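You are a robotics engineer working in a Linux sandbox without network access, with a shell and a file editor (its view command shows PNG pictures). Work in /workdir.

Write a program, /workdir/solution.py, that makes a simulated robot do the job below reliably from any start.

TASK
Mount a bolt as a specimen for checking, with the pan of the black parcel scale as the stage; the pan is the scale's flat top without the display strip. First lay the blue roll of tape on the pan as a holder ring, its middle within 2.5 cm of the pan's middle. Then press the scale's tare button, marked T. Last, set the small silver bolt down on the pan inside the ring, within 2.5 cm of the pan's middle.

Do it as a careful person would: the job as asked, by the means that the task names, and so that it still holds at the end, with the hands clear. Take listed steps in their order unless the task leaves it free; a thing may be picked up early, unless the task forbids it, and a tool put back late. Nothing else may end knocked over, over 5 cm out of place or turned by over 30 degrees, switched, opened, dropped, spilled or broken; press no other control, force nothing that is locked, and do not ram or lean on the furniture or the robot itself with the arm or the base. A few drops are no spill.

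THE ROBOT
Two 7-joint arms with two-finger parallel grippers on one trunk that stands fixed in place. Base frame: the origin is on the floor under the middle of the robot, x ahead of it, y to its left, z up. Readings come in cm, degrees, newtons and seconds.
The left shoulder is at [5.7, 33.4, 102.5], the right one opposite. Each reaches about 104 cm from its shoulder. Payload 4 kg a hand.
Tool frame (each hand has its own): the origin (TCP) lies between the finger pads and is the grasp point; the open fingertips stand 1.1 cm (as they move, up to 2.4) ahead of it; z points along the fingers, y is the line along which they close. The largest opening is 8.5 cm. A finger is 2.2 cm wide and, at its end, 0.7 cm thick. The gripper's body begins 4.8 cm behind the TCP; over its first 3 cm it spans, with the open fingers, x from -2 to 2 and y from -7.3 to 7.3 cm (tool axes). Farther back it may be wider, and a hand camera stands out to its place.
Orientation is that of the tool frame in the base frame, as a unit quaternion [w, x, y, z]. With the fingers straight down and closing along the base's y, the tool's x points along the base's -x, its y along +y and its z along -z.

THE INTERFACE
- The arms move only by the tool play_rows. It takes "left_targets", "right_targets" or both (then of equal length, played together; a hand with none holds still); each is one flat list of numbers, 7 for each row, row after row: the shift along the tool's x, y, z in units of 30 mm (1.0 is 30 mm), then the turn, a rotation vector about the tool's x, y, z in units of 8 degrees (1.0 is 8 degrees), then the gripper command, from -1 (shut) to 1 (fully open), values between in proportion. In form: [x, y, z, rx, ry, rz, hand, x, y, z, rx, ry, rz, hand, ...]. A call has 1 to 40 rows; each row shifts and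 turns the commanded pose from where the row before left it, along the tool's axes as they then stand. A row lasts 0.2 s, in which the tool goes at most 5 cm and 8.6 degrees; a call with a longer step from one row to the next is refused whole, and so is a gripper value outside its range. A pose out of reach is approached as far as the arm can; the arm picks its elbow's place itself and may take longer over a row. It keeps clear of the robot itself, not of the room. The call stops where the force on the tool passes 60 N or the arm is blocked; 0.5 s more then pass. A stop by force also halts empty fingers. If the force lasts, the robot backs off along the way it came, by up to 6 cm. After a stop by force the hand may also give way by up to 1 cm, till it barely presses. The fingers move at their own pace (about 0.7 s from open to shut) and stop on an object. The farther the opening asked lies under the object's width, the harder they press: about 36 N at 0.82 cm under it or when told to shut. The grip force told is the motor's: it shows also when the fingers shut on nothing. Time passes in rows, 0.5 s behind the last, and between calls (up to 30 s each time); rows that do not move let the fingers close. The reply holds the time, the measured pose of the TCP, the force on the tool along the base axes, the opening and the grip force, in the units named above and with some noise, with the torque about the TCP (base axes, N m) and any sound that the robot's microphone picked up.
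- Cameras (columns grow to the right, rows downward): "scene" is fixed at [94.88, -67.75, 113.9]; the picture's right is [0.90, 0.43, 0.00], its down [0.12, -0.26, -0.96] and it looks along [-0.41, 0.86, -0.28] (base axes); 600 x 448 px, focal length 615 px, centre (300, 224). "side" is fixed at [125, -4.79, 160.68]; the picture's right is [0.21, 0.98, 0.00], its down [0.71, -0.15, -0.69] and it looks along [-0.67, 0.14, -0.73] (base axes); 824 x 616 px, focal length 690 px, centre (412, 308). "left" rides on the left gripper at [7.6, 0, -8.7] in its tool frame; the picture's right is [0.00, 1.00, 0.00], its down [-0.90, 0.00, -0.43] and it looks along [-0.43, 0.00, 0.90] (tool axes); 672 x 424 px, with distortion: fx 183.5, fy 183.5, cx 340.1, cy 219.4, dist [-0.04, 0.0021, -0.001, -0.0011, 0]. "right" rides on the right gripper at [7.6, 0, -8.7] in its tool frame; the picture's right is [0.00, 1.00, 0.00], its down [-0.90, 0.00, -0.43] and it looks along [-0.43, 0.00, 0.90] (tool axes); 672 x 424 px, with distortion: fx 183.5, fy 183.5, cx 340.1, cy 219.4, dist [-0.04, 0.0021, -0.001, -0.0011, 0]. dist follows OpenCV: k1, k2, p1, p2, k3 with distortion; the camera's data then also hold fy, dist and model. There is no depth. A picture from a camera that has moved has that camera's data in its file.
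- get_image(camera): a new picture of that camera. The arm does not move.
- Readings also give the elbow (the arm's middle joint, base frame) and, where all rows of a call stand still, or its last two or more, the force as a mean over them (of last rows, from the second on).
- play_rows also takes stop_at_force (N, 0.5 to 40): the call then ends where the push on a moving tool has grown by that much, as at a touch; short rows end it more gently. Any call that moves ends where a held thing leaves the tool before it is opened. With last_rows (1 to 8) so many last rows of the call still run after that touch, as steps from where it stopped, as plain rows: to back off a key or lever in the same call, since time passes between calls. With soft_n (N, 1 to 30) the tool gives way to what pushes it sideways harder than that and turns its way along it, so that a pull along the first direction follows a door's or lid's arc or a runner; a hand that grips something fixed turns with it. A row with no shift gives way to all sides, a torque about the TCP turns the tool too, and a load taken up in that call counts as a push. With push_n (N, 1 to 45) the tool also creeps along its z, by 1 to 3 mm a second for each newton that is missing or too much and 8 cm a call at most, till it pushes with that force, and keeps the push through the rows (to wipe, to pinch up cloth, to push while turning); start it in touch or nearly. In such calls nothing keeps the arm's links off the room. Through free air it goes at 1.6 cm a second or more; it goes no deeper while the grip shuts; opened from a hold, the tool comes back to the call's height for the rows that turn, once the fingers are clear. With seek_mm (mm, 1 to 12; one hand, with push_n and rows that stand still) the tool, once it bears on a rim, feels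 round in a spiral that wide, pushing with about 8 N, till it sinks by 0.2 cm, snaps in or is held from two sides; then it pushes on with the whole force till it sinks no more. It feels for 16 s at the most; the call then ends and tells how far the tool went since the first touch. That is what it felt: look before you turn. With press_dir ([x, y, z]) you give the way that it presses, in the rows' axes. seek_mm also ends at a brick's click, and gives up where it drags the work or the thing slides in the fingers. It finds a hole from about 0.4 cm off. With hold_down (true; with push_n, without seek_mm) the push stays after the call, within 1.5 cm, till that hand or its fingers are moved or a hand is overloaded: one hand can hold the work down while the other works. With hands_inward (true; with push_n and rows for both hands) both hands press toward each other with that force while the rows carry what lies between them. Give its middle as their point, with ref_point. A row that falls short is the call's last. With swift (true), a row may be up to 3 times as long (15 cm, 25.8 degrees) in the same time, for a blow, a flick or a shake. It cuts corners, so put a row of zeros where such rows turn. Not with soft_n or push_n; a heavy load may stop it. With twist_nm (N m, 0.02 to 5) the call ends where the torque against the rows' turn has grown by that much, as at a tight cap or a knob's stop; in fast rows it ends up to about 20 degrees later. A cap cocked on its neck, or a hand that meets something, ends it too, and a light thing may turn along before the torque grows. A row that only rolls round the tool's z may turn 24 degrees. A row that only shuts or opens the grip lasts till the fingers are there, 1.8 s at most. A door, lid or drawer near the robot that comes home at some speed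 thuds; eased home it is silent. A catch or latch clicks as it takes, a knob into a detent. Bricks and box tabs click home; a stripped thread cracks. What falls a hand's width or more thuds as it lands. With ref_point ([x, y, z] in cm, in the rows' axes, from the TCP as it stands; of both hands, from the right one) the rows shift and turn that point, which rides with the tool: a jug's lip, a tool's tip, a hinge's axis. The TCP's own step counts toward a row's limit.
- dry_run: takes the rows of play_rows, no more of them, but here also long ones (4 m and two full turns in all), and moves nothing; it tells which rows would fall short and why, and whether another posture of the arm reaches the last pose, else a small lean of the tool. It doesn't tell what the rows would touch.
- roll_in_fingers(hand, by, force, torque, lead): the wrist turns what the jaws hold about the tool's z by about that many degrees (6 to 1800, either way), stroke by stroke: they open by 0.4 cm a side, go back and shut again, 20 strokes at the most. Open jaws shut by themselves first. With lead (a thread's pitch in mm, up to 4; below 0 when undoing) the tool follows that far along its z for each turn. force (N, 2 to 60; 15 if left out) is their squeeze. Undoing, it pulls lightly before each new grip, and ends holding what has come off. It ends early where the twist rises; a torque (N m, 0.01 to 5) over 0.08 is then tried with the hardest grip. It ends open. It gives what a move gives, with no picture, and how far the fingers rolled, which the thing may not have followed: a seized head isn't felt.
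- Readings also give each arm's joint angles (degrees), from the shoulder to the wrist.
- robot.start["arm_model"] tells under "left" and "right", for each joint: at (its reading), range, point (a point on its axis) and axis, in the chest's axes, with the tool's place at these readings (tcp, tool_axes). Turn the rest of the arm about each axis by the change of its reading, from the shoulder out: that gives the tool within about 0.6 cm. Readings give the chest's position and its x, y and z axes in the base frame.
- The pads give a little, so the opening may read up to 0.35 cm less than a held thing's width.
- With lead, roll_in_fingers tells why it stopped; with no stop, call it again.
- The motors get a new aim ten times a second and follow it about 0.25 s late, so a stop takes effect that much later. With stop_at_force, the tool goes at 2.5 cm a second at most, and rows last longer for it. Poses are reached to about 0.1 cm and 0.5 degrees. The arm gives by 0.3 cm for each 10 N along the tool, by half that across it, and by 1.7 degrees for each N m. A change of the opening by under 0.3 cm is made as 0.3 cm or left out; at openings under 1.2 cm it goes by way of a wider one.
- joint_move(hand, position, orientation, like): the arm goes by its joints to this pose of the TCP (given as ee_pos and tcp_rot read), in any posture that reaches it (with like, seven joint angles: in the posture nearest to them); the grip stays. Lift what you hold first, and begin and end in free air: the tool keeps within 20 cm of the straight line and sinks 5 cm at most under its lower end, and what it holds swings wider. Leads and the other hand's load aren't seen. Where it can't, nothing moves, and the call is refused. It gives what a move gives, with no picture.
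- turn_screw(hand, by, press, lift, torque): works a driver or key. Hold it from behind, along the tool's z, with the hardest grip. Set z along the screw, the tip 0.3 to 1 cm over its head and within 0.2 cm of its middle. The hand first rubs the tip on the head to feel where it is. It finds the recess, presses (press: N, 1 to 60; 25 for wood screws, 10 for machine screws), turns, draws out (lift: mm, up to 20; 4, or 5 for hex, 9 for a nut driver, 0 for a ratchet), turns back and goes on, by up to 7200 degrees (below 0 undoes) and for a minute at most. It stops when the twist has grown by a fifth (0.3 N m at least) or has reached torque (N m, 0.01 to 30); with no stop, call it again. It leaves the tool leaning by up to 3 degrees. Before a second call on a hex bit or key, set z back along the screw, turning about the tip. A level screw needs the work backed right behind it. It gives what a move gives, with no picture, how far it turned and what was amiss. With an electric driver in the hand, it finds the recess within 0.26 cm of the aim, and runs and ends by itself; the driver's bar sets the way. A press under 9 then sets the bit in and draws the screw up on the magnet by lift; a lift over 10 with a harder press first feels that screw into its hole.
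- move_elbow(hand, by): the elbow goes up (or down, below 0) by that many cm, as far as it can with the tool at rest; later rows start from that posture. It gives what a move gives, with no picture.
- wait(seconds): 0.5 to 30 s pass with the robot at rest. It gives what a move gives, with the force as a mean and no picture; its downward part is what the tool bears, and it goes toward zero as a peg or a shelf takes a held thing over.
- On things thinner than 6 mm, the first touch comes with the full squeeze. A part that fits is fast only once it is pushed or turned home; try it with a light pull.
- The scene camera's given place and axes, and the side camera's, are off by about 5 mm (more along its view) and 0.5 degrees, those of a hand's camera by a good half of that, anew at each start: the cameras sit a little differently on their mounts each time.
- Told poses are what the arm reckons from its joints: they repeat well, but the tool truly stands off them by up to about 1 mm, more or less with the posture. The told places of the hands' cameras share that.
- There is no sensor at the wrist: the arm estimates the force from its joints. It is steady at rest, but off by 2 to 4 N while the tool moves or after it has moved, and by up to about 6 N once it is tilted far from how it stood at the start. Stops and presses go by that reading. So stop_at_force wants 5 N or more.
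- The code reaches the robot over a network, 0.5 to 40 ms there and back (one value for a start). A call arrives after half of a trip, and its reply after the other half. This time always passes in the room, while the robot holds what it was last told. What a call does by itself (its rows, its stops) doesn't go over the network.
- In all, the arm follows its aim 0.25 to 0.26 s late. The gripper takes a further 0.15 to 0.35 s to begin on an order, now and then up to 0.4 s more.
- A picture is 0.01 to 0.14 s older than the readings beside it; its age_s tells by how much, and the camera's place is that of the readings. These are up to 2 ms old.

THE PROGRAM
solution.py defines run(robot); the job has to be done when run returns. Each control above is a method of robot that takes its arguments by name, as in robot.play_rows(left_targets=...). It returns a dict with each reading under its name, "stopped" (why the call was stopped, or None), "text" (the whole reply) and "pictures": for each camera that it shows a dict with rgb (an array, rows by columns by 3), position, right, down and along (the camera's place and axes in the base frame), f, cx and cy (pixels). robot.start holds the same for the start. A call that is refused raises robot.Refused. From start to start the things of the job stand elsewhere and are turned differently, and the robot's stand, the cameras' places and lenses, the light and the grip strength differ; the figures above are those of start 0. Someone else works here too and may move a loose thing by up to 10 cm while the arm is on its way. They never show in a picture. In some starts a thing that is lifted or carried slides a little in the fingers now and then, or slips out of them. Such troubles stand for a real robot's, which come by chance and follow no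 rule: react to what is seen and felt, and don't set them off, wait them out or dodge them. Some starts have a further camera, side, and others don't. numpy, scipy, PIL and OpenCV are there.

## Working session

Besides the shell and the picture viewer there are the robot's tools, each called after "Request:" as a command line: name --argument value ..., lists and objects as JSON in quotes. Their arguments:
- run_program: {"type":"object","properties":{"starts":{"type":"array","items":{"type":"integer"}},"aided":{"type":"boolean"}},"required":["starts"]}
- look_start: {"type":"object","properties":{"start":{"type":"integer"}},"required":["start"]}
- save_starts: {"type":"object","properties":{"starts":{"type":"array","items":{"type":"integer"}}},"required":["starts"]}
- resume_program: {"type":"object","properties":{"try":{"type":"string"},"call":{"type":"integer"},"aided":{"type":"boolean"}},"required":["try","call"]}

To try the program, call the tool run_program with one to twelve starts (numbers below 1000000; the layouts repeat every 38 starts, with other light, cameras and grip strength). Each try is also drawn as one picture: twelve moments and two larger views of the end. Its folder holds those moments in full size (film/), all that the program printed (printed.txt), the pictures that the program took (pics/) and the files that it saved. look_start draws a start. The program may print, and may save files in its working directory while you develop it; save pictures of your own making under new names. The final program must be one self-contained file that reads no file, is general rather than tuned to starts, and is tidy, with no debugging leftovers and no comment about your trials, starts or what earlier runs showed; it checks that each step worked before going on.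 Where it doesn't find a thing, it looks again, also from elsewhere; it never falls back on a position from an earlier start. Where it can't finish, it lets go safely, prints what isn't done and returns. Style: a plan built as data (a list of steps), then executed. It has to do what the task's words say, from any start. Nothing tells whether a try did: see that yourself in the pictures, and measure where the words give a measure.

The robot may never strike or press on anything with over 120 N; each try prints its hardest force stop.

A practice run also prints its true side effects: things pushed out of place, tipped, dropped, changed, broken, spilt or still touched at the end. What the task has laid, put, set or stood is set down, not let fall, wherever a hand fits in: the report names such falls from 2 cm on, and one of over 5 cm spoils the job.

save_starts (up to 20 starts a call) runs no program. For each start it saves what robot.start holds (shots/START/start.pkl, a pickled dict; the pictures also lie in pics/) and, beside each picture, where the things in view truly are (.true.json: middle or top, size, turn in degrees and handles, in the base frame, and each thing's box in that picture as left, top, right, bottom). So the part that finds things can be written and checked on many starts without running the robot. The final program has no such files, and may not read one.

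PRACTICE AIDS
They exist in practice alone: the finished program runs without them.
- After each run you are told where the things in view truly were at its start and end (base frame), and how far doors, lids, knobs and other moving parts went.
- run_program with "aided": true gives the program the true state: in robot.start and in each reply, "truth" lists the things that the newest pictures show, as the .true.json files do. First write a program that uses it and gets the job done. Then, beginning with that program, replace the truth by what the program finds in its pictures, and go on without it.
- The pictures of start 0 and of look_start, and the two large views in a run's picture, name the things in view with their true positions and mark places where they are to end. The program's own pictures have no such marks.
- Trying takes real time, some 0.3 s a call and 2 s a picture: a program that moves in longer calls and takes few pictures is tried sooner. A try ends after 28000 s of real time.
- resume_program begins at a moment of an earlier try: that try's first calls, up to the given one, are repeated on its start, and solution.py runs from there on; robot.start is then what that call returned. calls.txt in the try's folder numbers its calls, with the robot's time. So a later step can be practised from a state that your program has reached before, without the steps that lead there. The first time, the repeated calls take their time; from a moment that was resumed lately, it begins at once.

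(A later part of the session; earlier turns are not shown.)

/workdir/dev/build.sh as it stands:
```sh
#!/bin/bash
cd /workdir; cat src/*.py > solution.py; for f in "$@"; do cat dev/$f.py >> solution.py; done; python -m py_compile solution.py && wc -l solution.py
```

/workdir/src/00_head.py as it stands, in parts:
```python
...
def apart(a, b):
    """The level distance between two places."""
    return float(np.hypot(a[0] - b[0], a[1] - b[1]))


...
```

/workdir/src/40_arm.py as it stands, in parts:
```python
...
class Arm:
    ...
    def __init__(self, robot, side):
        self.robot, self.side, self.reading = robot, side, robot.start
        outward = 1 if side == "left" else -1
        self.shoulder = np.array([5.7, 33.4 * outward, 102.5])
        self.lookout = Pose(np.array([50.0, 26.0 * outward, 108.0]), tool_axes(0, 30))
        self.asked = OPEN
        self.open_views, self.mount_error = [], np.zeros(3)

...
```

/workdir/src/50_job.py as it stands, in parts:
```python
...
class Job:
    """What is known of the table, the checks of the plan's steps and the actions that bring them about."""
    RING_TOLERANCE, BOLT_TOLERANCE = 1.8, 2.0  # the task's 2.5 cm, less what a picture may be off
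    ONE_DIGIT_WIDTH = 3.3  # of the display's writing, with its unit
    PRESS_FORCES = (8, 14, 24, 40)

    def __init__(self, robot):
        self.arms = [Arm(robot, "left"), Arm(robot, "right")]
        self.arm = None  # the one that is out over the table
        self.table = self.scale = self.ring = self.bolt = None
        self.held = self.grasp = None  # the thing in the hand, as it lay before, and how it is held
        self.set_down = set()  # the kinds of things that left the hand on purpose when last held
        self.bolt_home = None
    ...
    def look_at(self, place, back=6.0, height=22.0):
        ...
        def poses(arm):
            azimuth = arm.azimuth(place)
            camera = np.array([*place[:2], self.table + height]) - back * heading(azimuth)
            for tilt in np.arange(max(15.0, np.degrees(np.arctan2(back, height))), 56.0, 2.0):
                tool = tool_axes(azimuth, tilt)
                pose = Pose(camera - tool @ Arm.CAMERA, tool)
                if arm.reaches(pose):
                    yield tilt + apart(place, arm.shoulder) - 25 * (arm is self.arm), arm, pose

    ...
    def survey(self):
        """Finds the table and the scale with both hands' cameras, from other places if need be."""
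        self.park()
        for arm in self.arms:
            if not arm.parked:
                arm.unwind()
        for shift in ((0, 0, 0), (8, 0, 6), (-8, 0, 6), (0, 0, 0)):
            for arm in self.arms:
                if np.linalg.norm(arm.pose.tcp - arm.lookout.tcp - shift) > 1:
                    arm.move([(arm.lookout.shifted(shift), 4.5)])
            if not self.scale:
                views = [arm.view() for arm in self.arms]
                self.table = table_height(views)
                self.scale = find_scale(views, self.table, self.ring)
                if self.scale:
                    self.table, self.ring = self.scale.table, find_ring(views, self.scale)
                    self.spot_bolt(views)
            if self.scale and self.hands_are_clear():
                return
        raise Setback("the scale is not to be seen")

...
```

```bash
cd /workdir && cut -c1-230 runs/006_start7/log.txt
```

```text
== survey
park []
  #1 joint_move left 0 touch None t 9.1 [50.02, 25.98, 108.05] F [1.6, 1.9, 0.0] w 8.53 J [5, 0, -8, 108, 10, 43, -19] []
  #2 joint_move right 0 touch None t 17.9 [50.04, -26.01, 107.94] F [-0.2, 2.6, -1.0] w 8.53 J [-8, 0, -21, 108, 10, 43, -19] []
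  #3 image left [('masking', [60.0, 18.0, 81.2], 0, -90.0), ('bolt', [60.0, -19.0, 81.0], 0, -90.0), ('parcel ', [65.0, -2.0, 80.9], 0, -90.0)]
  #4 image right [('masking', [60.0, 18.0, 81.2], 0, -90.0), ('bolt', [60.0, -19.0, 81.0], 0, -90.0), ('parcel ', [65.0, -2.0, 80.9], 0, -90.0)]
    find_scale -> Scale pan[66.77 -1.94 81.81] 0.2
    spot_bolt -> Bolt[ 60.04 -18.96  80.01] None
== lay_ring
look_at ['[59.99 18.06 80.01]', '7', '22']
  #5 play_rows left 5 touch None t 20.5 [48.73, 21.24, 91.33] F [1.1, 1.4, 0.7] w 8.53 J [7, 18, -11, 117, 8, 28, -7] []
  #6 image left [('masking', [60.0, 18.0, 81.2], 0, -90.0), ('bolt', [60.0, -19.0, 81.0], 0, -90.0), ('parcel ', [65.0, -2.0, 80.9], 0, -90.0)]
    observe -> Scale pan[66.82 -2.   81.84] 0.1 Ring[60.04 17.95 80.01] lean 0.0 err [array([-0.14,  0.11, -0.36]), array([ 0.22, -0.12,  0.62])]
pick_up ['Ring[60.04 17.95 80.01] lean 0.0', '[66.82 -2.   81.84]', 'ring']
    plan_grasp -> Grasp left tilt 15 open 4.3 az -16 tcp [60.94 22.48 83.28]
  #7 play_rows left 5 touch None t 22.2 [61.03, 22.44, 86.33] F [1.0, -1.3, 0.3] w 4.28 J [3, 36, -10, 95, 8, 34, 0] []
  #8 image left [('masking', [60.0, 18.0, 81.2], 0, -90.0), ('bolt', [60.0, -19.0, 81.0], 0, -90.0), ('parcel ', [65.0, -2.0, 80.9], 0, -90.0)]
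    observe -> Scale pan[66.78 -1.99 81.84] 0.3 Ring[60.   17.91 80.04] lean 0.0 err [array([-0.14,  0.11, -0.36]), array([ 0.22, -0.12,  0.62])]
  #9 play_rows left 7 touch 10 t 24.2 [60.85, 22.47, 83.27] F [-0.6, -0.2, -0.6] w 4.28 J [4, 39, -9, 97, 8, 30, -1] []
  #10 play_rows left 1 touch None t 26.0 [60.86, 22.45, 83.3] F [0.2, 0.5, 0.7] w 1.76 J [4, 39, -9, 97, 8, 30, -1] []
carry ['[60.04 17.95 80.01]', '[[ 0.93 -0.28  0.25]\n [-0.27 -0.96 -0.07]\n [ 0.26  0.   -0.97]]']
  #11 play_rows left 2 touch None t 26.9 [61.08, 22.45, 84.76] F [1.2, -0.1, -0.2] w 1.76 J [4, 37, -10, 96, 8, 32, 0] []
  #12 image left [('masking', [60.2, 17.9, 82.7], 0, -90.0), ('bolt', [60.0, -19.0, 81.0], 0, -90.0), ('parcel ', [65.0, -2.0, 80.9], 0, -90.0)]
    observe -> Scale pan[66.87 -1.98 81.83] 0.7 Ring[60.21 17.91 81.58] lean 0.6 err [array([-0.14,  0.11, -0.36]), array([ 0.22, -0.12,  0.62])]
carry ['[66.87 -1.98 81.83]']
  #13 play_rows left 16 touch None t 30.7 [68.86, 2.23, 86.18] F [0.5, 1.1, -1.3] w 1.76 J [21, 53, -11, 61, 10, 52, -1] []
  #14 image left [('masking', [66.9, -1.9, 84.1], 0, -104.0), ('bolt', [60.0, -19.0, 81.0], 0, -90.0), ('parcel ', [65.0, -2.0, 80.9], 0, -90.0)]
    observe -> Scale pan[66.85 -2.09 81.84] 0.1 Ring[66.95 -1.94 83.04] lean 0.4 err [array([-0.14,  0.11, -0.36]), array([ 0.22, -0.12,  0.62])]
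put_down ['[66.85 -2.09 81.84]']
  #15 play_rows left 11 touch 6 t 33.3 [68.74, 2.08, 85.08] F [0.9, 2.4, 0.8] w 1.76 J [21, 53, -11, 62, 10, 51, -1] ['stopped in row 10 (left hand): the force on the tool changed by as much as was asked; the commanded pose now l'
    lower_to_touch -> 0.08663235328256746
  #16 play_rows left 1 touch None t 34.4 [68.66, 2.04, 85.1] F [-0.2, 0.0, 1.0] w 3.44 J [21, 53, -11, 62, 10, 51, -1] []
look_at ['[66.85 -2.09 81.84]']
  #17 play_rows left 2 touch None t 35.3 [68.67, 2.09, 90.02] F [2.1, 0.4, -1.5] w 3.44 J [21, 50, -11, 58, 9, 57, -1] []
  #18 play_rows left 4 touch None t 36.6 [57.31, 3.43, 91.64] F [2.7, 1.0, -0.2] w 8.53 J [23, 35, -11, 85, 10, 46, -7] []
  #19 image left [('masking', [66.7, -2.1, 83.0], 0, -104.0), ('bolt', [60.0, -19.0, 81.0], 0, -90.0), ('parcel ', [65.0, -2.0, 80.9], 0, -90.0)]
    observe -> Scale pan[66.75 -1.99 81.71] 0.1 Ring[66.65 -2.04 81.84] lean 0.0 err [array([-0.18,  0.09, -0.3 ]), array([ 0.22, -0.12,  0.62])]
== press_tare
look_at ['[60.65 -2.01 81.71]', '3']
  #20 play_rows left 2 touch None t 37.7 [53.83, 2.34, 91.61] F [1.2, 1.0, 0.0] w 8.53 J [25, 33, -12, 90, 10, 43, -8] []
  #21 image left [('masking', [66.7, -2.1, 83.0], 0, -104.0), ('bolt', [60.0, -19.0, 81.0], 0, -90.0), ('parcel ', [65.0, -2.0, 80.9], 0, -90.0)]
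    observe -> Scale pan[66.78 -1.98 81.7 ] 0.1 Ring[66.75 -2.04 81.71] lean 0.0 err [array([-0.17,  0.09, -0.31]), array([ 0.22, -0.12,  0.62])]
    find_button -> [56.4  -7.53 82.  ]
    reading_width -> 4.6000000000000005
  #22 play_rows left 4 touch None t 39.4 [56.54, -7.64, 87.44] F [1.5, -0.7, 1.8] w 0.0 J [32, 42, -11, 81, 13, 37, -9] []
  #23 image left [('masking', [66.7, -2.1, 83.0], 0, -104.0), ('bolt', [60.0, -19.0, 81.0], 0, -90.0), ('parcel ', [65.0, -2.0, 80.9], 0, -90.0)]
    observe -> Scale pan[66.79 -1.99 81.75] 0.2 Ring[66.79 -1.94 81.7 ] lean 0.0 err [array([-0.17,  0.09, -0.31]), array([ 0.22, -0.12,  0.62])]
  #24 play_rows left 15 touch 8 t 43.1 [56.59, -7.69, 84.57] F [0.0, 2.6, 1.7] w 0.0 J [33, 45, -10, 83, 13, 33, -10] ['heard: click', 'stopped in row 15 (left hand): the force on the tool changed by as much as was asked; the comm
    lower_to_touch -> -0.10535219826925868
look_at ['[60.69 -2.   81.75]', '3']
  #25 play_rows left 2 touch None t 44.1 [56.64, -7.68, 89.8] F [1.1, -1.5, -0.7] w 0.0 J [32, 41, -12, 80, 12, 41, -9] []
  #26 play_rows left 4 touch None t 45.4 [53.98, 2.4, 91.58] F [-0.3, 1.0, -0.3] w 8.48 J [25, 33, -12, 90, 9, 44, -7] []
  #27 image left [('masking', [66.7, -2.1, 83.0], 0, -104.0), ('bolt', [60.0, -19.0, 81.0], 0, -90.0), ('parcel ', [65.0, -2.0, 80.9], 0, -90.0)]
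    observe -> Scale pan[66.79 -2.02 81.72] 0.1 Ring[66.73 -2.08 81.75] lean 0.0 err [array([-0.17,  0.09, -0.31]), array([ 0.22, -0.12,  0.62])]
    reading_width -> 2.8000000000000003
    read_zero -> True
== set_bolt
look_at ['[ 60.04 -18.96  80.01]', '7', '22']
  #28 play_rows left 5 touch None t 47.1 [51.54, -10.96, 91.28] F [0.6, 0.6, -1.1] w 8.48 J [37, 39, -13, 79, 13, 45, -9] []
  #29 image left [('masking', [66.7, -2.1, 83.0], 0, -104.0), ('bolt', [60.0, -19.0, 81.0], 0, -90.0), ('parcel ', [65.0, -2.0, 80.9], 0, -90.0)]
    observe -> Scale pan[66.75 -1.99 81.74] 0.3 Ring[66.75 -1.95 81.72] lean 0.0 err [array([-0.17,  0.09, -0.31]), array([ 0.22, -0.12,  0.62])]
    spot_bolt -> Bolt[ 60.   -19.    79.94] None
pick_up ['Bolt[ 60.   -19.    79.94] None', '[66.75 -1.96 81.74]', 'bolt']
    plan_grasp -> Grasp right tilt 15 open 3.0 az 15 tcp [ 59.5  -19.13  83.35]
park []
  #30 play_rows left 11 touch None t 50.3 [50.19, 26.05, 107.97] F [0.8, -0.1, 0.4] w 8.48 J [17, 0, 4, 108, 9, 43, -18] []
  #31 play_rows right 7 touch None t 52.2 [59.41, -19.1, 86.31] F [-0.6, 1.1, -1.0] w 3.0 J [2, 36, -19, 97, 20, 35, -17] []
  #32 image right [('masking', [66.7, -2.1, 83.0], 0, -104.0), ('bolt', [60.0, -19.0, 81.0], 0, -90.0), ('parcel ', [65.0, -2.0, 80.9], 0, -90.0)]
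    observe -> Scale pan[66.8  -1.95 81.79] 0.3 Ring[66.69 -2.08 81.91] lean 0.2 err [array([-0.17,  0.09, -0.31]), array([ 0.22, -0.12,  0.62])]
    spot_bolt -> Bolt[ 60.04 -19.    79.99] None
  #33 play_rows right 7 touch 10 t 54.2 [59.57, -19.17, 83.35] F [-1.2, 0.1, -1.2] w 3.0 J [3, 39, -17, 98, 22, 31, -18] []
  #34 play_rows right 1 touch None t 55.6 [59.56, -19.17, 83.43] F [-0.5, -0.1, -1.3] w 0.57 J [3, 39, -17, 98, 22, 31, -18] []
carry ['[66.73 -2.03 81.79]']
  #35 play_rows right 16 touch None t 59.3 [66.27, -2.24, 88.73] F [-0.3, 2.0, -1.7] w 0.57 J [16, 49, -23, 66, 22, 53, -13] []
  #36 image right [('masking', [66.7, -2.1, 83.0], 0, -104.0), ('bolt', [66.7, -2.0, 86.3], 0, -88.0), ('parcel ', [65.0, -2.0, 80.9], 0, -90.0)]
    observe -> Scale pan[66.83 -2.   81.77] 0.1 Ring[66.71 -2.05 81.79] lean 0.0 err [array([-0.17,  0.09, -0.31]), array([ 0.22, -0.12,  0.62])]
put_down ['[66.76 -2.03 81.77]']
  #37 play_rows right 17 touch 6 t 62.9 [66.36, -2.29, 85.23] F [-0.3, -0.5, -0.9] w 0.57 J [17, 52, -22, 67, 22, 50, -14] ['stopped in row 15 (right hand): the force on the tool changed by as much as was asked; the commanded pose
    lower_to_touch -> 0.05013608600491182
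  #38 play_rows right 1 touch None t 64.0 [66.36, -2.29, 85.22] F [0.1, -0.4, -1.7] w 2.29 J [17, 52, -22, 67, 22, 50, -14] []
look_at ['[66.76 -2.03 81.77]', '7', '22']
  #39 play_rows right 2 touch None t 65.0 [66.24, -2.32, 89.92] F [-0.7, -0.7, -1.5] w 2.29 J [16, 49, -23, 64, 21, 56, -12] []
  #40 play_rows right 4 touch None t 66.8 [56.5, -7.3, 91.4] F [-0.9, -0.2, -0.8] w 8.53 J [12, 33, -23, 94, 21, 39, -17] []
  #41 image right [('masking', [66.7, -2.1, 83.0], 0, -104.0), ('bolt', [66.7, -2.1, 82.8], 0, -87.0), ('parcel ', [65.0, -2.0, 80.9], 0, -90.0)]
    observe -> Scale pan[66.83 -1.97 81.79] 0.1 Ring[66.74 -2.   81.77] lean 0.0 err [array([-0.17,  0.09, -0.31]), array([ 0.22, -0.11,  0.63])]
    spot_bolt -> Bolt[66.8  -1.99 81.79] None
== withdraw
park []
  #42 play_rows right 7 touch None t 69.0 [50.02, -26.04, 107.96] F [0.4, 0.4, -1.1] w 8.53 J [-3, 0, -16, 108, 9, 43, -18] []
  #43 image left [('masking', [66.7, -2.1, 83.0], 0, -104.0), ('bolt', [66.7, -2.1, 82.8], 0, -87.0), ('parcel ', [65.0, -2.0, 80.9], 0, -90.0)]
  #44 image right [('masking', [66.7, -2.1, 83.0], 0, -104.0), ('bolt', [66.7, -2.1, 82.8], 0, -87.0), ('parcel ', [65.0, -2.0, 80.9], 0, -90.0)]
    observe -> Scale pan[66.79 -1.93 81.77] 0.2 Ring[66.73 -1.96 81.79] lean 0.0 err [array([-0.17,  0.09, -0.31]), array([ 0.22, -0.11,  0.63])]
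    spot_bolt -> Bolt[66.84 -1.83 81.77] None
```

View /workdir/runs/006_start7/film.png

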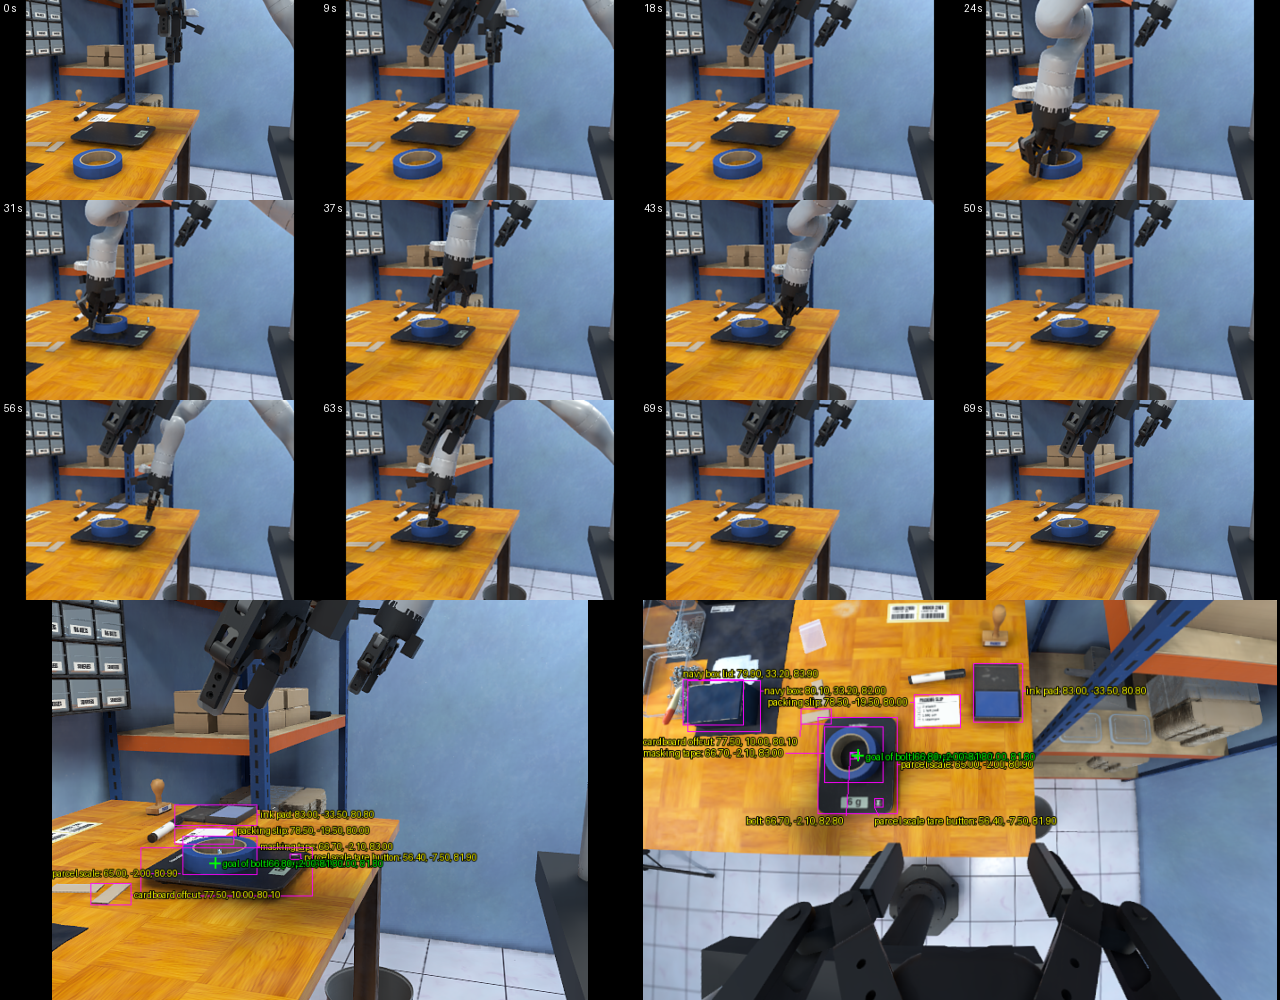

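```bash
cd /workdir && python - <<'EOF'
p='/workdir/src/50_job.py'; s=open(p).read()
s=s.replace("yield tilt + apart(place, arm.shoulder) - 25 * (arm is self.arm), arm, pose","yield apart(place, arm.shoulder) - 4 * (arm is self.arm) + 0.1 * tilt, arm, pose")
s=s.replace("PRESS_FORCES = (8, 14, 24, 40)","PRESS_FORCES = (12, 18, 28, 40)")
s=s.replace("for shift in ((0, 0, 0), (8, 0, 6), (-8, 0, 6), (0, 0, 0)):","for shift in ((0, 0, 0), (3, 0, 10), (-10, 0, 4), (0, 0, 0)):")
open(p,'w').write(s)
p='/workdir/src/40_arm.py'; s=open(p).read()
s=s.replace("26.0 * outward","29.0 * outward")
open(p,'w').write(s)
EOF
dev/build.sh wrap
```

```text
1200 solution.py
```

Request:
run_program --starts '[38,39,40,41,42,43,44,45,46,47,48,49]' --aided true

```text
start 38: the program ran to its end; ended at 103 s after 70 calls; force stops 0; side effects: none; picture: runs/007_start38/film.png
truly, at the start (base frame, cm): masking tape middle [75.0, 18.0, 81.2], turned -90.0 degrees; parcel scale pan top [81.8, -2.0, 81.8], turned -90.0 degrees; parcel scale tare button middle [71.4, -7.5, 81.9], slid to -0.0 (shut 0.0, open 0.2); bolt middle [75.0, -19.0, 81.0], turned -90.0 degrees
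truly, at the end (base frame, cm): masking tape middle [81.7, -2.0, 83.0], turned -102.0 degrees; parcel scale pan top [81.8, -2.0, 81.8], turned -90.0 degrees; parcel scale tare button middle [71.4, -7.5, 81.9], slid to -0.0 (shut 0.0, open 0.2); bolt middle [75.0, -19.0, 81.0], turned -90.0 degrees
truly, parts that move: parcel scale tare button slides from 0 (shut) to 2 (open) mm: -0 at the start, -0 to 2 on the way, -0 at the end; navy box lid turns from 0 (shut) to 150 (open) degrees: -0 at the start, -0 to -0 on the way, -0 at the end
press tare: the left hand fell short of its aim
press tare: the left hand fell short of its aim
press tare: the left hand fell short of its aim
press tare: the left hand fell short of its aim
press tare: the left hand fell short of its aim
press tare: the left hand fell short of its aim
press tare: the left hand fell short of its aim
Not done: press the tare button; set the bolt down inside the ring

start 39: the program ran to its end; ended at 100 s after 72 calls; force stops 0; side effects: none; picture: runs/007_start39/film.png
truly, at the start (base frame, cm): masking tape middle [70.0, 28.0, 81.2], turned -90.0 degrees; parcel scale pan top [76.8, 8.0, 81.8], turned -90.0 degrees; parcel scale tare button middle [66.4, 2.5, 81.9], slid to -0.0 (shut 0.0, open 0.2); bolt middle [70.0, -9.0, 81.0], turned -90.0 degrees; parcel scale middle [75.0, 8.0, 80.9], turned -90.0 degrees; cardboard offcut middle [87.5, 20.0, 80.1], turned -80.0 degrees; packing slip middle [88.5, -9.5, 80.0], turned -87.0 degrees
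truly, at the end (base frame, cm): masking tape middle [76.8, 8.0, 83.0], turned -105.0 degrees; parcel scale pan top [76.8, 8.0, 81.8], turned -90.0 degrees; parcel scale tare button middle [66.4, 2.5, 81.9], slid to -0.0 (shut 0.0, open 0.2); bolt middle [70.0, -9.0, 81.0], turned -90.0 degrees; parcel scale middle [75.0, 8.0, 80.9], turned -90.0 degrees
truly, parts that move: parcel scale tare button slides from 0 (shut) to 2 (open) mm: -0 at the start, -0 to 2 on the way, -0 at the end; navy box lid turns from 0 (shut) to 150 (open) degrees: -0 at the start, -0 to -0 on the way, -0 at the end
press tare: the left hand fell short of its aim
press tare: the left hand fell short of its aim
press tare: the left hand fell short of its aim
press tare: the left hand fell short of its aim
press tare: the left hand fell short of its aim
press tare: the left hand fell short of its aim
press tare: the left hand fell short of its aim
Not done: press the tare button; set the bolt down inside the ring

start 40: the program ran to its end; ended at 78 s after 52 calls; force stops 0; side effects: none; picture: runs/007_start40/film.png
truly, at the start (base frame, cm): masking tape middle [75.0, 18.0, 81.2], turned -90.0 degrees; parcel scale pan top [81.8, -2.0, 81.8], turned -90.0 degrees; parcel scale tare button middle [71.4, -7.5, 81.9], slid to -0.0 (shut 0.0, open 0.2); bolt middle [75.0, -19.0, 81.0], turned -90.0 degrees
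truly, at the end (base frame, cm): masking tape middle [81.8, -2.0, 83.0], turned -103.0 degrees; parcel scale pan top [81.8, -2.0, 81.8], turned -90.0 degrees; parcel scale tare button middle [71.4, -7.5, 81.9], slid to -0.0 (shut 0.0, open 0.2); bolt middle [81.8, -2.0, 82.8], turned -92.0 degrees
truly, parts that move: parcel scale tare button slides from 0 (shut) to 2 (open) mm: -0 at the start, -0 to 2 on the way, -0 at the end; navy box lid turns from 0 (shut) to 150 (open) degrees: -0 at the start, -0 to -0 on the way, -0 at the end
press tare: the left hand fell short of its aim
Done: the ring is 0.1 cm and the bolt 0.9 cm from the middle of the tared pan.

start 41: the program ran to its end; ended at 102 s after 74 calls; force stops 0; side effects: none; picture: runs/007_start41/film.png
truly, at the start (base frame, cm): masking tape middle [70.0, 18.0, 81.2], turned -90.0 degrees; parcel scale pan top [76.8, -2.0, 81.8], turned -90.0 degrees; parcel scale tare button middle [66.4, -7.5, 81.9], slid to -0.0 (shut 0.0, open 0.2); bolt middle [70.0, -19.0, 81.0], turned -90.0 degrees; parcel scale middle [75.0, -2.0, 80.9], turned -90.0 degrees
truly, at the end (base frame, cm): masking tape middle [76.8, -2.1, 83.0], turned -97.0 degrees; parcel scale pan top [76.8, -2.0, 81.8], turned -90.0 degrees; parcel scale tare button middle [66.4, -7.5, 81.9], slid to -0.0 (shut 0.0, open 0.2); bolt middle [76.8, -2.0, 82.8], turned -86.0 degrees
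truly, parts that move: parcel scale tare button slides from 0 (shut) to 2 (open) mm: -0 at the start, -0 to 2 on the way, -0 at the end; navy box lid turns from 0 (shut) to 150 (open) degrees: -0 at the start, -0 to -0 on the way, -0 at the end
lay ring: the left hand was stopped in row 6 (left hand): the held thing left the tool
press tare: the left hand fell short of its aim
press tare: the left hand fell short of its aim
Done: the ring is 0.1 cm and the bolt 1.0 cm from the middle of the tared pan.

start 42: the program ran to its end; ended at 71 s after 45 calls; force stops 0; side effects: none; picture: runs/007_start42/film.png
truly, at the start (base frame, cm): masking tape middle [60.0, 13.0, 81.2], turned -90.0 degrees; parcel scale pan top [66.8, -7.0, 81.8], turned -90.0 degrees; parcel scale tare button middle [56.4, -12.5, 81.9], slid to -0.0 (shut 0.0, open 0.2); bolt middle [60.0, -24.0, 81.0], turned -90.0 degrees; navy box lid middle [79.9, 28.2, 83.9], turned to -0.0 degrees (shut 0.0, open 150.0); parcel scale middle [65.0, -7.0, 80.9], turned -90.0 degrees; cardboard offcut middle [77.5, 5.0, 80.1], turned -80.0 degrees; navy box middle [80.1, 28.2, 82.0], turned -88.0 degrees; cardboard offcut middle [83.6, 4.8, 80.1], turned 15.0 degrees; packing slip middle [78.5, -24.5, 80.0], turned -87.0 degrees; paint brush middle [82.6, 40.1, 83.2], turned -165.0 degrees; small zip bag middle [89.2, 26.7, 81.0], its own corners [[86.7, 21.8, 81.0], [92.6, 22.4, 81.1], [91.7, 31.3, 81.0], [85.8, 30.8, 80.9]], 100% lying open
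truly, at the end (base frame, cm): masking tape middle [66.4, -7.4, 83.0], turned -99.0 degrees; parcel scale pan top [66.8, -7.0, 81.8], turned -90.0 degrees; parcel scale tare button middle [56.4, -12.5, 81.9], slid to -0.0 (shut 0.0, open 0.2); bolt middle [66.6, -7.2, 82.8], turned -79.0 degrees; parcel scale middle [65.0, -7.0, 80.9], turned -90.0 degrees; navy box lid middle [79.9, 28.2, 83.9], turned to -0.0 degrees (shut 0.0, open 150.0); packing slip middle [78.5, -24.5, 80.0], turned -87.0 degrees; navy box middle [80.1, 28.2, 82.0], turned -88.0 degrees; nut middle [80.1, 42.0, 80.9], turned 167.0 degrees; ink pad middle [83.0, -38.5, 80.8], turned -90.0 degrees; paint brush middle [82.6, 40.1, 83.2], turned -165.0 degrees
truly, parts that move: parcel scale tare button slides from 0 (shut) to 2 (open) mm: -0 at the start, -0 to 1 on the way, -0 at the end; navy box lid turns from 0 (shut) to 150 (open) degrees: -0 at the start, -0 to -0 on the way, -0 at the end
Done: the ring is 0.6 cm and the bolt 0.1 cm from the middle of the tared pan.

start 43: the program ran to its end; ended at 99 s after 72 calls; force stops 0; side effects: none; picture: runs/007_start43/film.png
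truly, at the start (base frame, cm): masking tape middle [65.0, 23.0, 81.2], turned -90.0 degrees; parcel scale pan top [71.8, 3.0, 81.8], turned -90.0 degrees; parcel scale tare button middle [61.4, -2.5, 81.9], slid to -0.0 (shut 0.0, open 0.2); bolt middle [65.0, -14.0, 81.0], turned -90.0 degrees; parcel scale middle [70.0, 3.0, 80.9], turned -90.0 degrees
truly, at the end (base frame, cm): masking tape middle [71.8, 3.0, 83.0], turned -106.0 degrees; parcel scale pan top [71.8, 3.0, 81.8], turned -90.0 degrees; parcel scale tare button middle [61.4, -2.5, 81.9], slid to -0.0 (shut 0.0, open 0.2); bolt middle [65.0, -14.0, 81.0], turned -90.0 degrees; parcel scale middle [70.0, 3.0, 80.9], turned -90.0 degrees; navy box lid middle [84.9, 38.2, 83.9], turned to -0.0 degrees (shut 0.0, open 150.0)
truly, parts that move: parcel scale tare button slides from 0 (shut) to 2 (open) mm: -0 at the start, -0 to 2 on the way, -0 at the end; navy box lid turns from 0 (shut) to 150 (open) degrees: -0 at the start, -0 to -0 on the way, -0 at the end
press tare: the left hand fell short of its aim
press tare: the left hand fell short of its aim
press tare: the left hand fell short of its aim
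press tare: the left hand fell short of its aim
press tare: the left hand fell short of its aim
press tare: the left hand fell short of its aim
press tare: the left hand fell short of its aim
Not done: press the tare button; set the bolt down inside the ring

start 44: the program ran to its end; ended at 86 s after 60 calls; force stops 0; side effects: none; picture: runs/007_start44/film.png
truly, at the start (base frame, cm): masking tape middle [65.0, 23.0, 81.2], turned -90.0 degrees; parcel scale pan top [71.8, 3.0, 81.8], turned -90.0 degrees; parcel scale tare button middle [61.4, -2.5, 81.9], slid to -0.0 (shut 0.0, open 0.2); bolt middle [65.0, -14.0, 81.0], turned -90.0 degrees; parcel scale middle [70.0, 3.0, 80.9], turned -90.0 degrees
truly, at the end (base frame, cm): masking tape middle [71.7, 3.0, 83.0], turned -106.0 degrees; parcel scale pan top [71.8, 3.0, 81.8], turned -90.0 degrees; parcel scale tare button middle [61.4, -2.5, 81.9], slid to -0.0 (shut 0.0, open 0.2); bolt middle [71.8, 3.0, 82.8], turned -80.0 degrees; parcel scale middle [70.0, 3.0, 80.9], turned -90.0 degrees; navy box lid middle [84.9, 38.2, 83.9], turned to -0.0 degrees (shut 0.0, open 150.0)
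truly, parts that move: parcel scale tare button slides from 0 (shut) to 2 (open) mm: -0 at the start, -0 to 2 on the way, -0 at the end; navy box lid turns from 0 (shut) to 150 (open) degrees: -0 at the start, -0 to -0 on the way, -0 at the end
press tare: the left hand fell short of its aim
press tare: the left hand fell short of its aim
Done: the ring is 0.1 cm and the bolt 0.9 cm from the middle of the tared pan.

start 45: the program ran to its end; ended at 80 s after 56 calls; force stops 0; side effects: none; picture: runs/007_start45/film.png
truly, at the start (base frame, cm): masking tape middle [60.0, 18.0, 81.2], turned -90.0 degrees; parcel scale pan top [66.8, -2.0, 81.8], turned -90.0 degrees; parcel scale tare button middle [56.4, -7.5, 81.9], slid to -0.0 (shut 0.0, open 0.2); bolt middle [60.0, -19.0, 81.0], turned -90.0 degrees; parcel scale middle [65.0, -2.0, 80.9], turned -90.0 degrees; packing slip middle [78.5, -19.5, 80.0], turned -87.0 degrees; ink pad middle [83.0, -33.5, 80.8], turned -90.0 degrees; marker pen middle [86.5, -19.5, 80.9], turned -82.0 degrees
truly, at the end (base frame, cm): masking tape middle [66.8, -2.0, 83.0], turned -104.0 degrees; parcel scale pan top [66.8, -2.0, 81.8], turned -90.0 degrees; parcel scale tare button middle [56.4, -7.5, 81.9], slid to -0.0 (shut 0.0, open 0.2); bolt middle [66.8, -2.0, 82.8], turned -86.0 degrees; navy box lid middle [79.9, 33.2, 83.9], turned to -0.0 degrees (shut 0.0, open 150.0); navy box middle [80.1, 33.2, 82.0], turned -88.0 degrees; parcel scale middle [65.0, -2.0, 80.9], turned -90.0 degrees; packing slip middle [78.5, -19.5, 80.0], turned -87.0 degrees; ink pad middle [83.0, -33.5, 80.8], turned -90.0 degrees; cardboard offcut middle [77.5, 10.0, 80.1], turned -80.0 degrees
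truly, parts that move: parcel scale tare button slides from 0 (shut) to 2 (open) mm: -0 at the start, -0 to 1.1 on the way, -0 at the end; navy box lid turns from 0 (shut) to 150 (open) degrees: -0 at the start, -0 to -0 on the way, -0 at the end
lay ring: the left hand was stopped in row 16 (left hand): the held thing left the tool
Done: the ring is 0.1 cm and the bolt 0.8 cm from the middle of the tared pan.

start 46: the program ran to its end; ended at 69 s after 44 calls; force stops 0; side effects: none; picture: runs/007_start46/film.png
truly, at the start (base frame, cm): masking tape middle [65.0, 13.0, 81.2], turned -90.0 degrees; parcel scale pan top [71.8, -7.0, 81.8], turned -90.0 degrees; parcel scale tare button middle [61.4, -12.5, 81.9], slid to -0.0 (shut 0.0, open 0.2); bolt middle [65.0, -24.0, 81.0], turned -90.0 degrees; ink pad middle [88.0, -38.5, 80.8], turned -90.0 degrees; packing slip middle [83.5, -24.5, 80.0], turned -87.0 degrees; parcel scale middle [70.0, -7.0, 80.9], turned -90.0 degrees; marker pen middle [91.5, -24.5, 80.9], turned -82.0 degrees
truly, at the end (base frame, cm): masking tape middle [71.9, -7.1, 83.0], turned -102.0 degrees; parcel scale pan top [71.8, -7.0, 81.8], turned -90.0 degrees; parcel scale tare button middle [61.4, -12.5, 81.9], slid to -0.0 (shut 0.0, open 0.2); bolt middle [71.9, -7.1, 82.8], turned -81.0 degrees; parcel scale middle [70.0, -7.0, 80.9], turned -90.0 degrees; navy box lid middle [84.9, 28.2, 83.9], turned to -0.0 degrees (shut 0.0, open 150.0); packing slip middle [83.5, -24.5, 80.0], turned -87.0 degrees; navy box middle [85.1, 28.2, 82.0], turned -88.0 degrees
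truly, parts that move: parcel scale tare button slides from 0 (shut) to 2 (open) mm: -0 at the start, -0 to 2 on the way, -0 at the end; navy box lid turns from 0 (shut) to 150 (open) degrees: -0 at the start, -0 to -0 on the way, -0 at the end
Done: the ring is 0.1 cm and the bolt 0.3 cm from the middle of the tared pan.

start 47: the program ran to its end; ended at 102 s after 75 calls; force stops 0; side effects: none; picture: runs/007_start47/film.png
truly, at the start (base frame, cm): masking tape middle [65.0, 18.0, 81.2], turned -90.0 degrees; parcel scale pan top [71.8, -2.0, 81.8], turned -90.0 degrees; parcel scale tare button middle [61.4, -7.5, 81.9], slid to -0.0 (shut 0.0, open 0.2); bolt middle [65.0, -19.0, 81.0], turned -90.0 degrees
truly, at the end (base frame, cm): masking tape middle [71.5, -2.5, 83.0], turned -99.0 degrees; parcel scale pan top [71.8, -2.0, 81.8], turned -90.0 degrees; parcel scale tare button middle [61.4, -7.5, 81.9], slid to -0.0 (shut 0.0, open 0.2); bolt middle [71.8, -2.2, 82.8], turned -88.0 degrees; navy box lid middle [84.9, 33.2, 83.9], turned to -0.0 degrees (shut 0.0, open 150.0); parcel scale middle [70.0, -2.0, 80.9], turned -90.0 degrees; navy box middle [85.1, 33.2, 82.0], turned -88.0 degrees; packing slip middle [83.5, -19.5, 80.0], turned -87.0 degrees
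truly, parts that move: parcel scale tare button slides from 0 (shut) to 2 (open) mm: -0 at the start, -0 to 2 on the way, -0 at the end; navy box lid turns from 0 (shut) to 150 (open) degrees: -0 at the start, -0 to -0 on the way, -0 at the end
lay ring: the fingers met something on their way to the ring
press tare: the left hand fell short of its aim
press tare: the left hand fell short of its aim
press tare: the left hand fell short of its aim
Done: the ring is 0.6 cm and the bolt 0.6 cm from the middle of the tared pan.

start 48: the program ran to its end; ended at 96 s after 71 calls; force stops 0; side effects: none; picture: runs/007_start48/film.png
truly, at the start (base frame, cm): masking tape middle [70.0, 23.0, 81.2], turned -90.0 degrees; parcel scale pan top [76.8, 3.0, 81.8], turned -90.0 degrees; parcel scale tare button middle [66.4, -2.5, 81.9], slid to -0.0 (shut 0.0, open 0.2); bolt middle [70.0, -14.0, 81.0], turned -90.0 degrees; parcel scale middle [75.0, 3.0, 80.9], turned -90.0 degrees
truly, at the end (base frame, cm): masking tape middle [76.8, 2.9, 83.0], turned -104.0 degrees; parcel scale pan top [76.8, 3.0, 81.8], turned -90.0 degrees; parcel scale tare button middle [66.4, -2.5, 81.9], slid to -0.0 (shut 0.0, open 0.2); bolt middle [70.0, -14.0, 81.0], turned -90.0 degrees
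truly, parts that move: parcel scale tare button slides from 0 (shut) to 2 (open) mm: -0 at the start, -0 to 2 on the way, -0 at the end; navy box lid turns from 0 (shut) to 150 (open) degrees: -0 at the start, -0 to -0 on the way, -0 at the end
press tare: the left hand fell short of its aim
press tare: the left hand fell short of its aim
press tare: the left hand fell short of its aim
press tare: the left hand fell short of its aim
press tare: the left hand fell short of its aim
press tare: the left hand fell short of its aim
press tare: the left hand fell short of its aim
Not done: press the tare button; set the bolt down inside the ring

start 49: the program ran to its end; ended at 91 s after 64 calls; force stops 0; side effects: none; picture: runs/007_start49/film.png
truly, at the start (base frame, cm): masking tape middle [70.0, 13.0, 81.2], turned -90.0 degrees; parcel scale pan top [76.8, -7.0, 81.8], turned -90.0 degrees; parcel scale tare button middle [66.4, -12.5, 81.9], slid to -0.0 (shut 0.0, open 0.2); bolt middle [70.0, -24.0, 81.0], turned -90.0 degrees
truly, at the end (base frame, cm): masking tape middle [76.8, -6.9, 83.0], turned -102.0 degrees; parcel scale pan top [76.8, -7.0, 81.8], turned -90.0 degrees; parcel scale tare button middle [66.4, -12.5, 81.9], slid to -0.0 (shut 0.0, open 0.2); bolt middle [76.9, -7.0, 82.8], turned -80.0 degrees; parcel scale middle [75.0, -7.0, 80.9], turned -90.0 degrees
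truly, parts that move: parcel scale tare button slides from 0 (shut) to 2 (open) mm: -0 at the start, -0 to 2 on the way, -0 at the end; navy box lid turns from 0 (shut) to 150 (open) degrees: -0 at the start, -0 to -0 on the way, -0 at the end
lay ring: the left hand was stopped in row 8 (left hand): the held thing left the tool
press tare: the right hand fell short of its aim
Done: the ring is 0.1 cm and the bolt 0.4 cm from the middle of the tared pan.
```

```bash
cd /workdir && grep -n -A22 -m1 "== press_tare" runs/007_start38/log.txt | cut -c1-210; echo; for s in 42 45; do grep -A1 "touch 12" runs/007_start$s/log.txt | cut -c1-250; done; echo; grep -B12 -A8 -m1 "FAILED" runs/007_start47/log.txt | cut -c1-200
```

```text
38:== press_tare
39-look_at ['[75.63 -2.07 81.68]', '3']
40-  #20 play_rows left 2 touch None t 40.8 [68.39, 1.5, 91.5] F [1.4, -0.3, 0.1] w 8.53 J [22, 50, -11, 57, 10, 60, -6] []
41-  #21 image left [('masking', [81.7, -2.0, 83.0], 0, -102.0), ('bolt', [75.0, -19.0, 81.0], 0, -90.0), ('parcel ', [80.0, -2.0, 80.9], 0, -90.0)]
42-    observe -> Scale pan[81.76 -2.11 81.7 ] -0.1 Ring[81.8  -2.11 81.68] lean 0.0 err [array([-0.09, -0.05, -0.09]), array([ 0.17, -0.08,  0.42])]
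43-    find_button -> [71.35 -7.61 82.  ]
44-    reading_width -> 4.6000000000000005
45-  #22 play_rows left 4 touch None t 42.8 [71.5, -7.72, 87.37] F [1.8, 0.8, 0.0] w 0.0 J [28, 60, -11, 44, 12, 57, -5] []
46-  #23 image left [('masking', [81.7, -2.0, 83.0], 0, -102.0), ('bolt', [75.0, -19.0, 81.0], 0, -90.0), ('parcel ', [80.0, -2.0, 80.9], 0, -90.0)]
47-    observe -> Scale pan[81.8  -2.08 81.68] -0.1 Ring[81.8  -2.01 81.7 ] lean 0.0 err [array([-0.09, -0.05, -0.09]), array([ 0.17, -0.08,  0.42])]
48-  #24 play_rows left 15 touch 12 t 46.4 [71.59, -7.68, 84.42] F [-3.0, 2.0, 7.5] w 0.0 J [28, 61, -11, 47, 12, 52, -5] ['heard: click']
49-    lower_to_touch -> -0.2512633770718651
50-look_at ['[75.7  -2.08 81.68]', '3']
51-  #25 play_rows left 2 touch None t 47.4 [71.55, -7.77, 89.2] F [1.1, 2.2, -1.8] w 0.0 J [28, 59, -11, 43, 11, 59, -4] []
52-== FAILED
53-== let_go
54-let_go []
55-  #26 play_rows left 1 touch None t 48.1 [71.61, -7.77, 90.05] F [0.1, 0.0, -0.7] w 0.0 J [28, 58, -11, 42, 11, 60, -4] []
56-== press_tare
57-look_at ['[75.7  -2.08 81.68]', '3']
58-  #27 play_rows left 4 touch None t 49.5 [68.47, 1.68, 91.42] F [-0.2, 0.3, -1.6] w 8.53 J [22, 49, -11, 58, 10, 59, -5] []
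59-  #28 image left [('masking', [81.7, -2.0, 83.0], 0, -102.0), ('bolt', [75.0, -19.0, 81.0], 0, -90.0), ('parcel ', [80.0, -2.0, 80.9], 0, -90.0)]
60-    observe -> Scale pan[81.77 -2.13 81.61] -0.2 Ring[81.74 -2.1  81.68] lean 0.0 err [array([-0.09, -0.05, -0.09]), array([ 0.17, -0.08,  0.42])]

  #26 play_rows right 16 touch 12 t 48.0 [56.71, -12.44, 84.55] F [-1.6, -1.0, 3.2] w 0.0 J [10, 36, -18, 104, 28, 23, -24] ['heard: click', 'stopped in row 16 (right hand): the force on the tool changed by as much as was asked; the commanded pose no
    lower_to_touch -> -0.11470770082374315
  #36 play_rows right 15 touch 12 t 57.1 [56.56, -7.36, 84.5] F [-2.4, -0.1, 2.9] w 0.0 J [16, 37, -16, 101, 24, 25, -20] ['heard: click', 'stopped in row 15 (right hand): the force on the tool changed by as much as was asked; the commanded pose now 
    lower_to_touch -> -0.28078956797531873

    spot_bolt -> Bolt[ 64.84 -18.96  79.91] None
== lay_ring
look_at ['[64.99 17.93 79.91]', '7', '22']
  #5 play_rows left 6 touch None t 17.9 [53.74, 20.79, 91.24] F [0.1, 0.2, 1.1] w 8.52 J [4, 24, -14, 108, 11, 32, -10] []
  #6 image left [('masking', [65.0, 18.0, 81.2], 0, -90.0), ('bolt', [65.0, -19.0, 81.0], 0, -90.0), ('parcel ', [70.0, -2.0, 80.9], 0, -90.0)]
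    observe -> Scale pan[71.71 -2.05 81.8 ] 0.2 Ring[65.02 17.96 79.91] lean 0.0 err [array([ 0.41, -0.05, -0.03]), array([ 0.41, -0.33,  0.37])]
pick_up ['Ring[65.02 17.96 79.91] lean 0.0', '[71.71 -2.05 81.8 ]', 'ring']
    plan_grasp -> Grasp left tilt 15 open 4.3 az -15 tcp [65.82 22.5  83.18]
  #7 play_rows left 5 touch None t 19.6 [65.84, 22.53, 86.19] F [1.4, 0.9, 0.7] w 4.29 J [2, 41, -13, 85, 11, 39, -3] []
  #8 image left [('masking', [59.9, 20.3, 81.2], 0, -88.0), ('bolt', [65.0, -19.0, 81.0], 0, -90.0), ('parcel ', [70.0, -2.0, 80.9], 0, -90.0)]
    observe -> Scale pan[71.75 -1.97 81.8 ] 0.2 Ring[65.02 17.96 79.91] lean 0.0 err [array([ 0.41, -0.05, -0.03]), array([ 0.41, -0.33,  0.37])]
  #9 play_rows left 7 touch 10 t 21.6 [65.89, 22.41, 84.86] F [1.9, 0.3, 1.6] w 4.29 J [2, 42, -12, 86, 11, 38, -3] ['stopped in row 7 (left hand): the force on the tool changed by as much as was aske
== FAILED
== let_go
let_go []
  #10 play_rows left 3 touch None t 22.7 [65.82, 22.43, 89.95] F [-1.1, 0.2, 0.1] w 4.29 J [1, 39, -13, 82, 10, 45, -2] []
== lay_ring
look_at ['[65.02 17.96 79.91]', '7', '22']
  #11 play_rows left 1 touch None t 23.4 [65.82, 22.44, 89.99] F [-1.1, 0.1, 0.1] w 4.29 J [1, 38, -13, 82, 10, 45, -2] []
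  #12 play_rows left 4 touch None t 24.7 [53.72, 20.85, 91.46] F [0.0, 0.5, -0.8] w 8.52 J [4, 23, -13, 108, 10, 32, -9] []
  #13 image left [('masking', [59.9, 20.2, 81.2], 0, -88.0), ('bolt', [65.0, -19.0, 81.0], 0, -90.0), ('parcel ', [70.0, -2.0, 80.9], 0, -90.0)]
```

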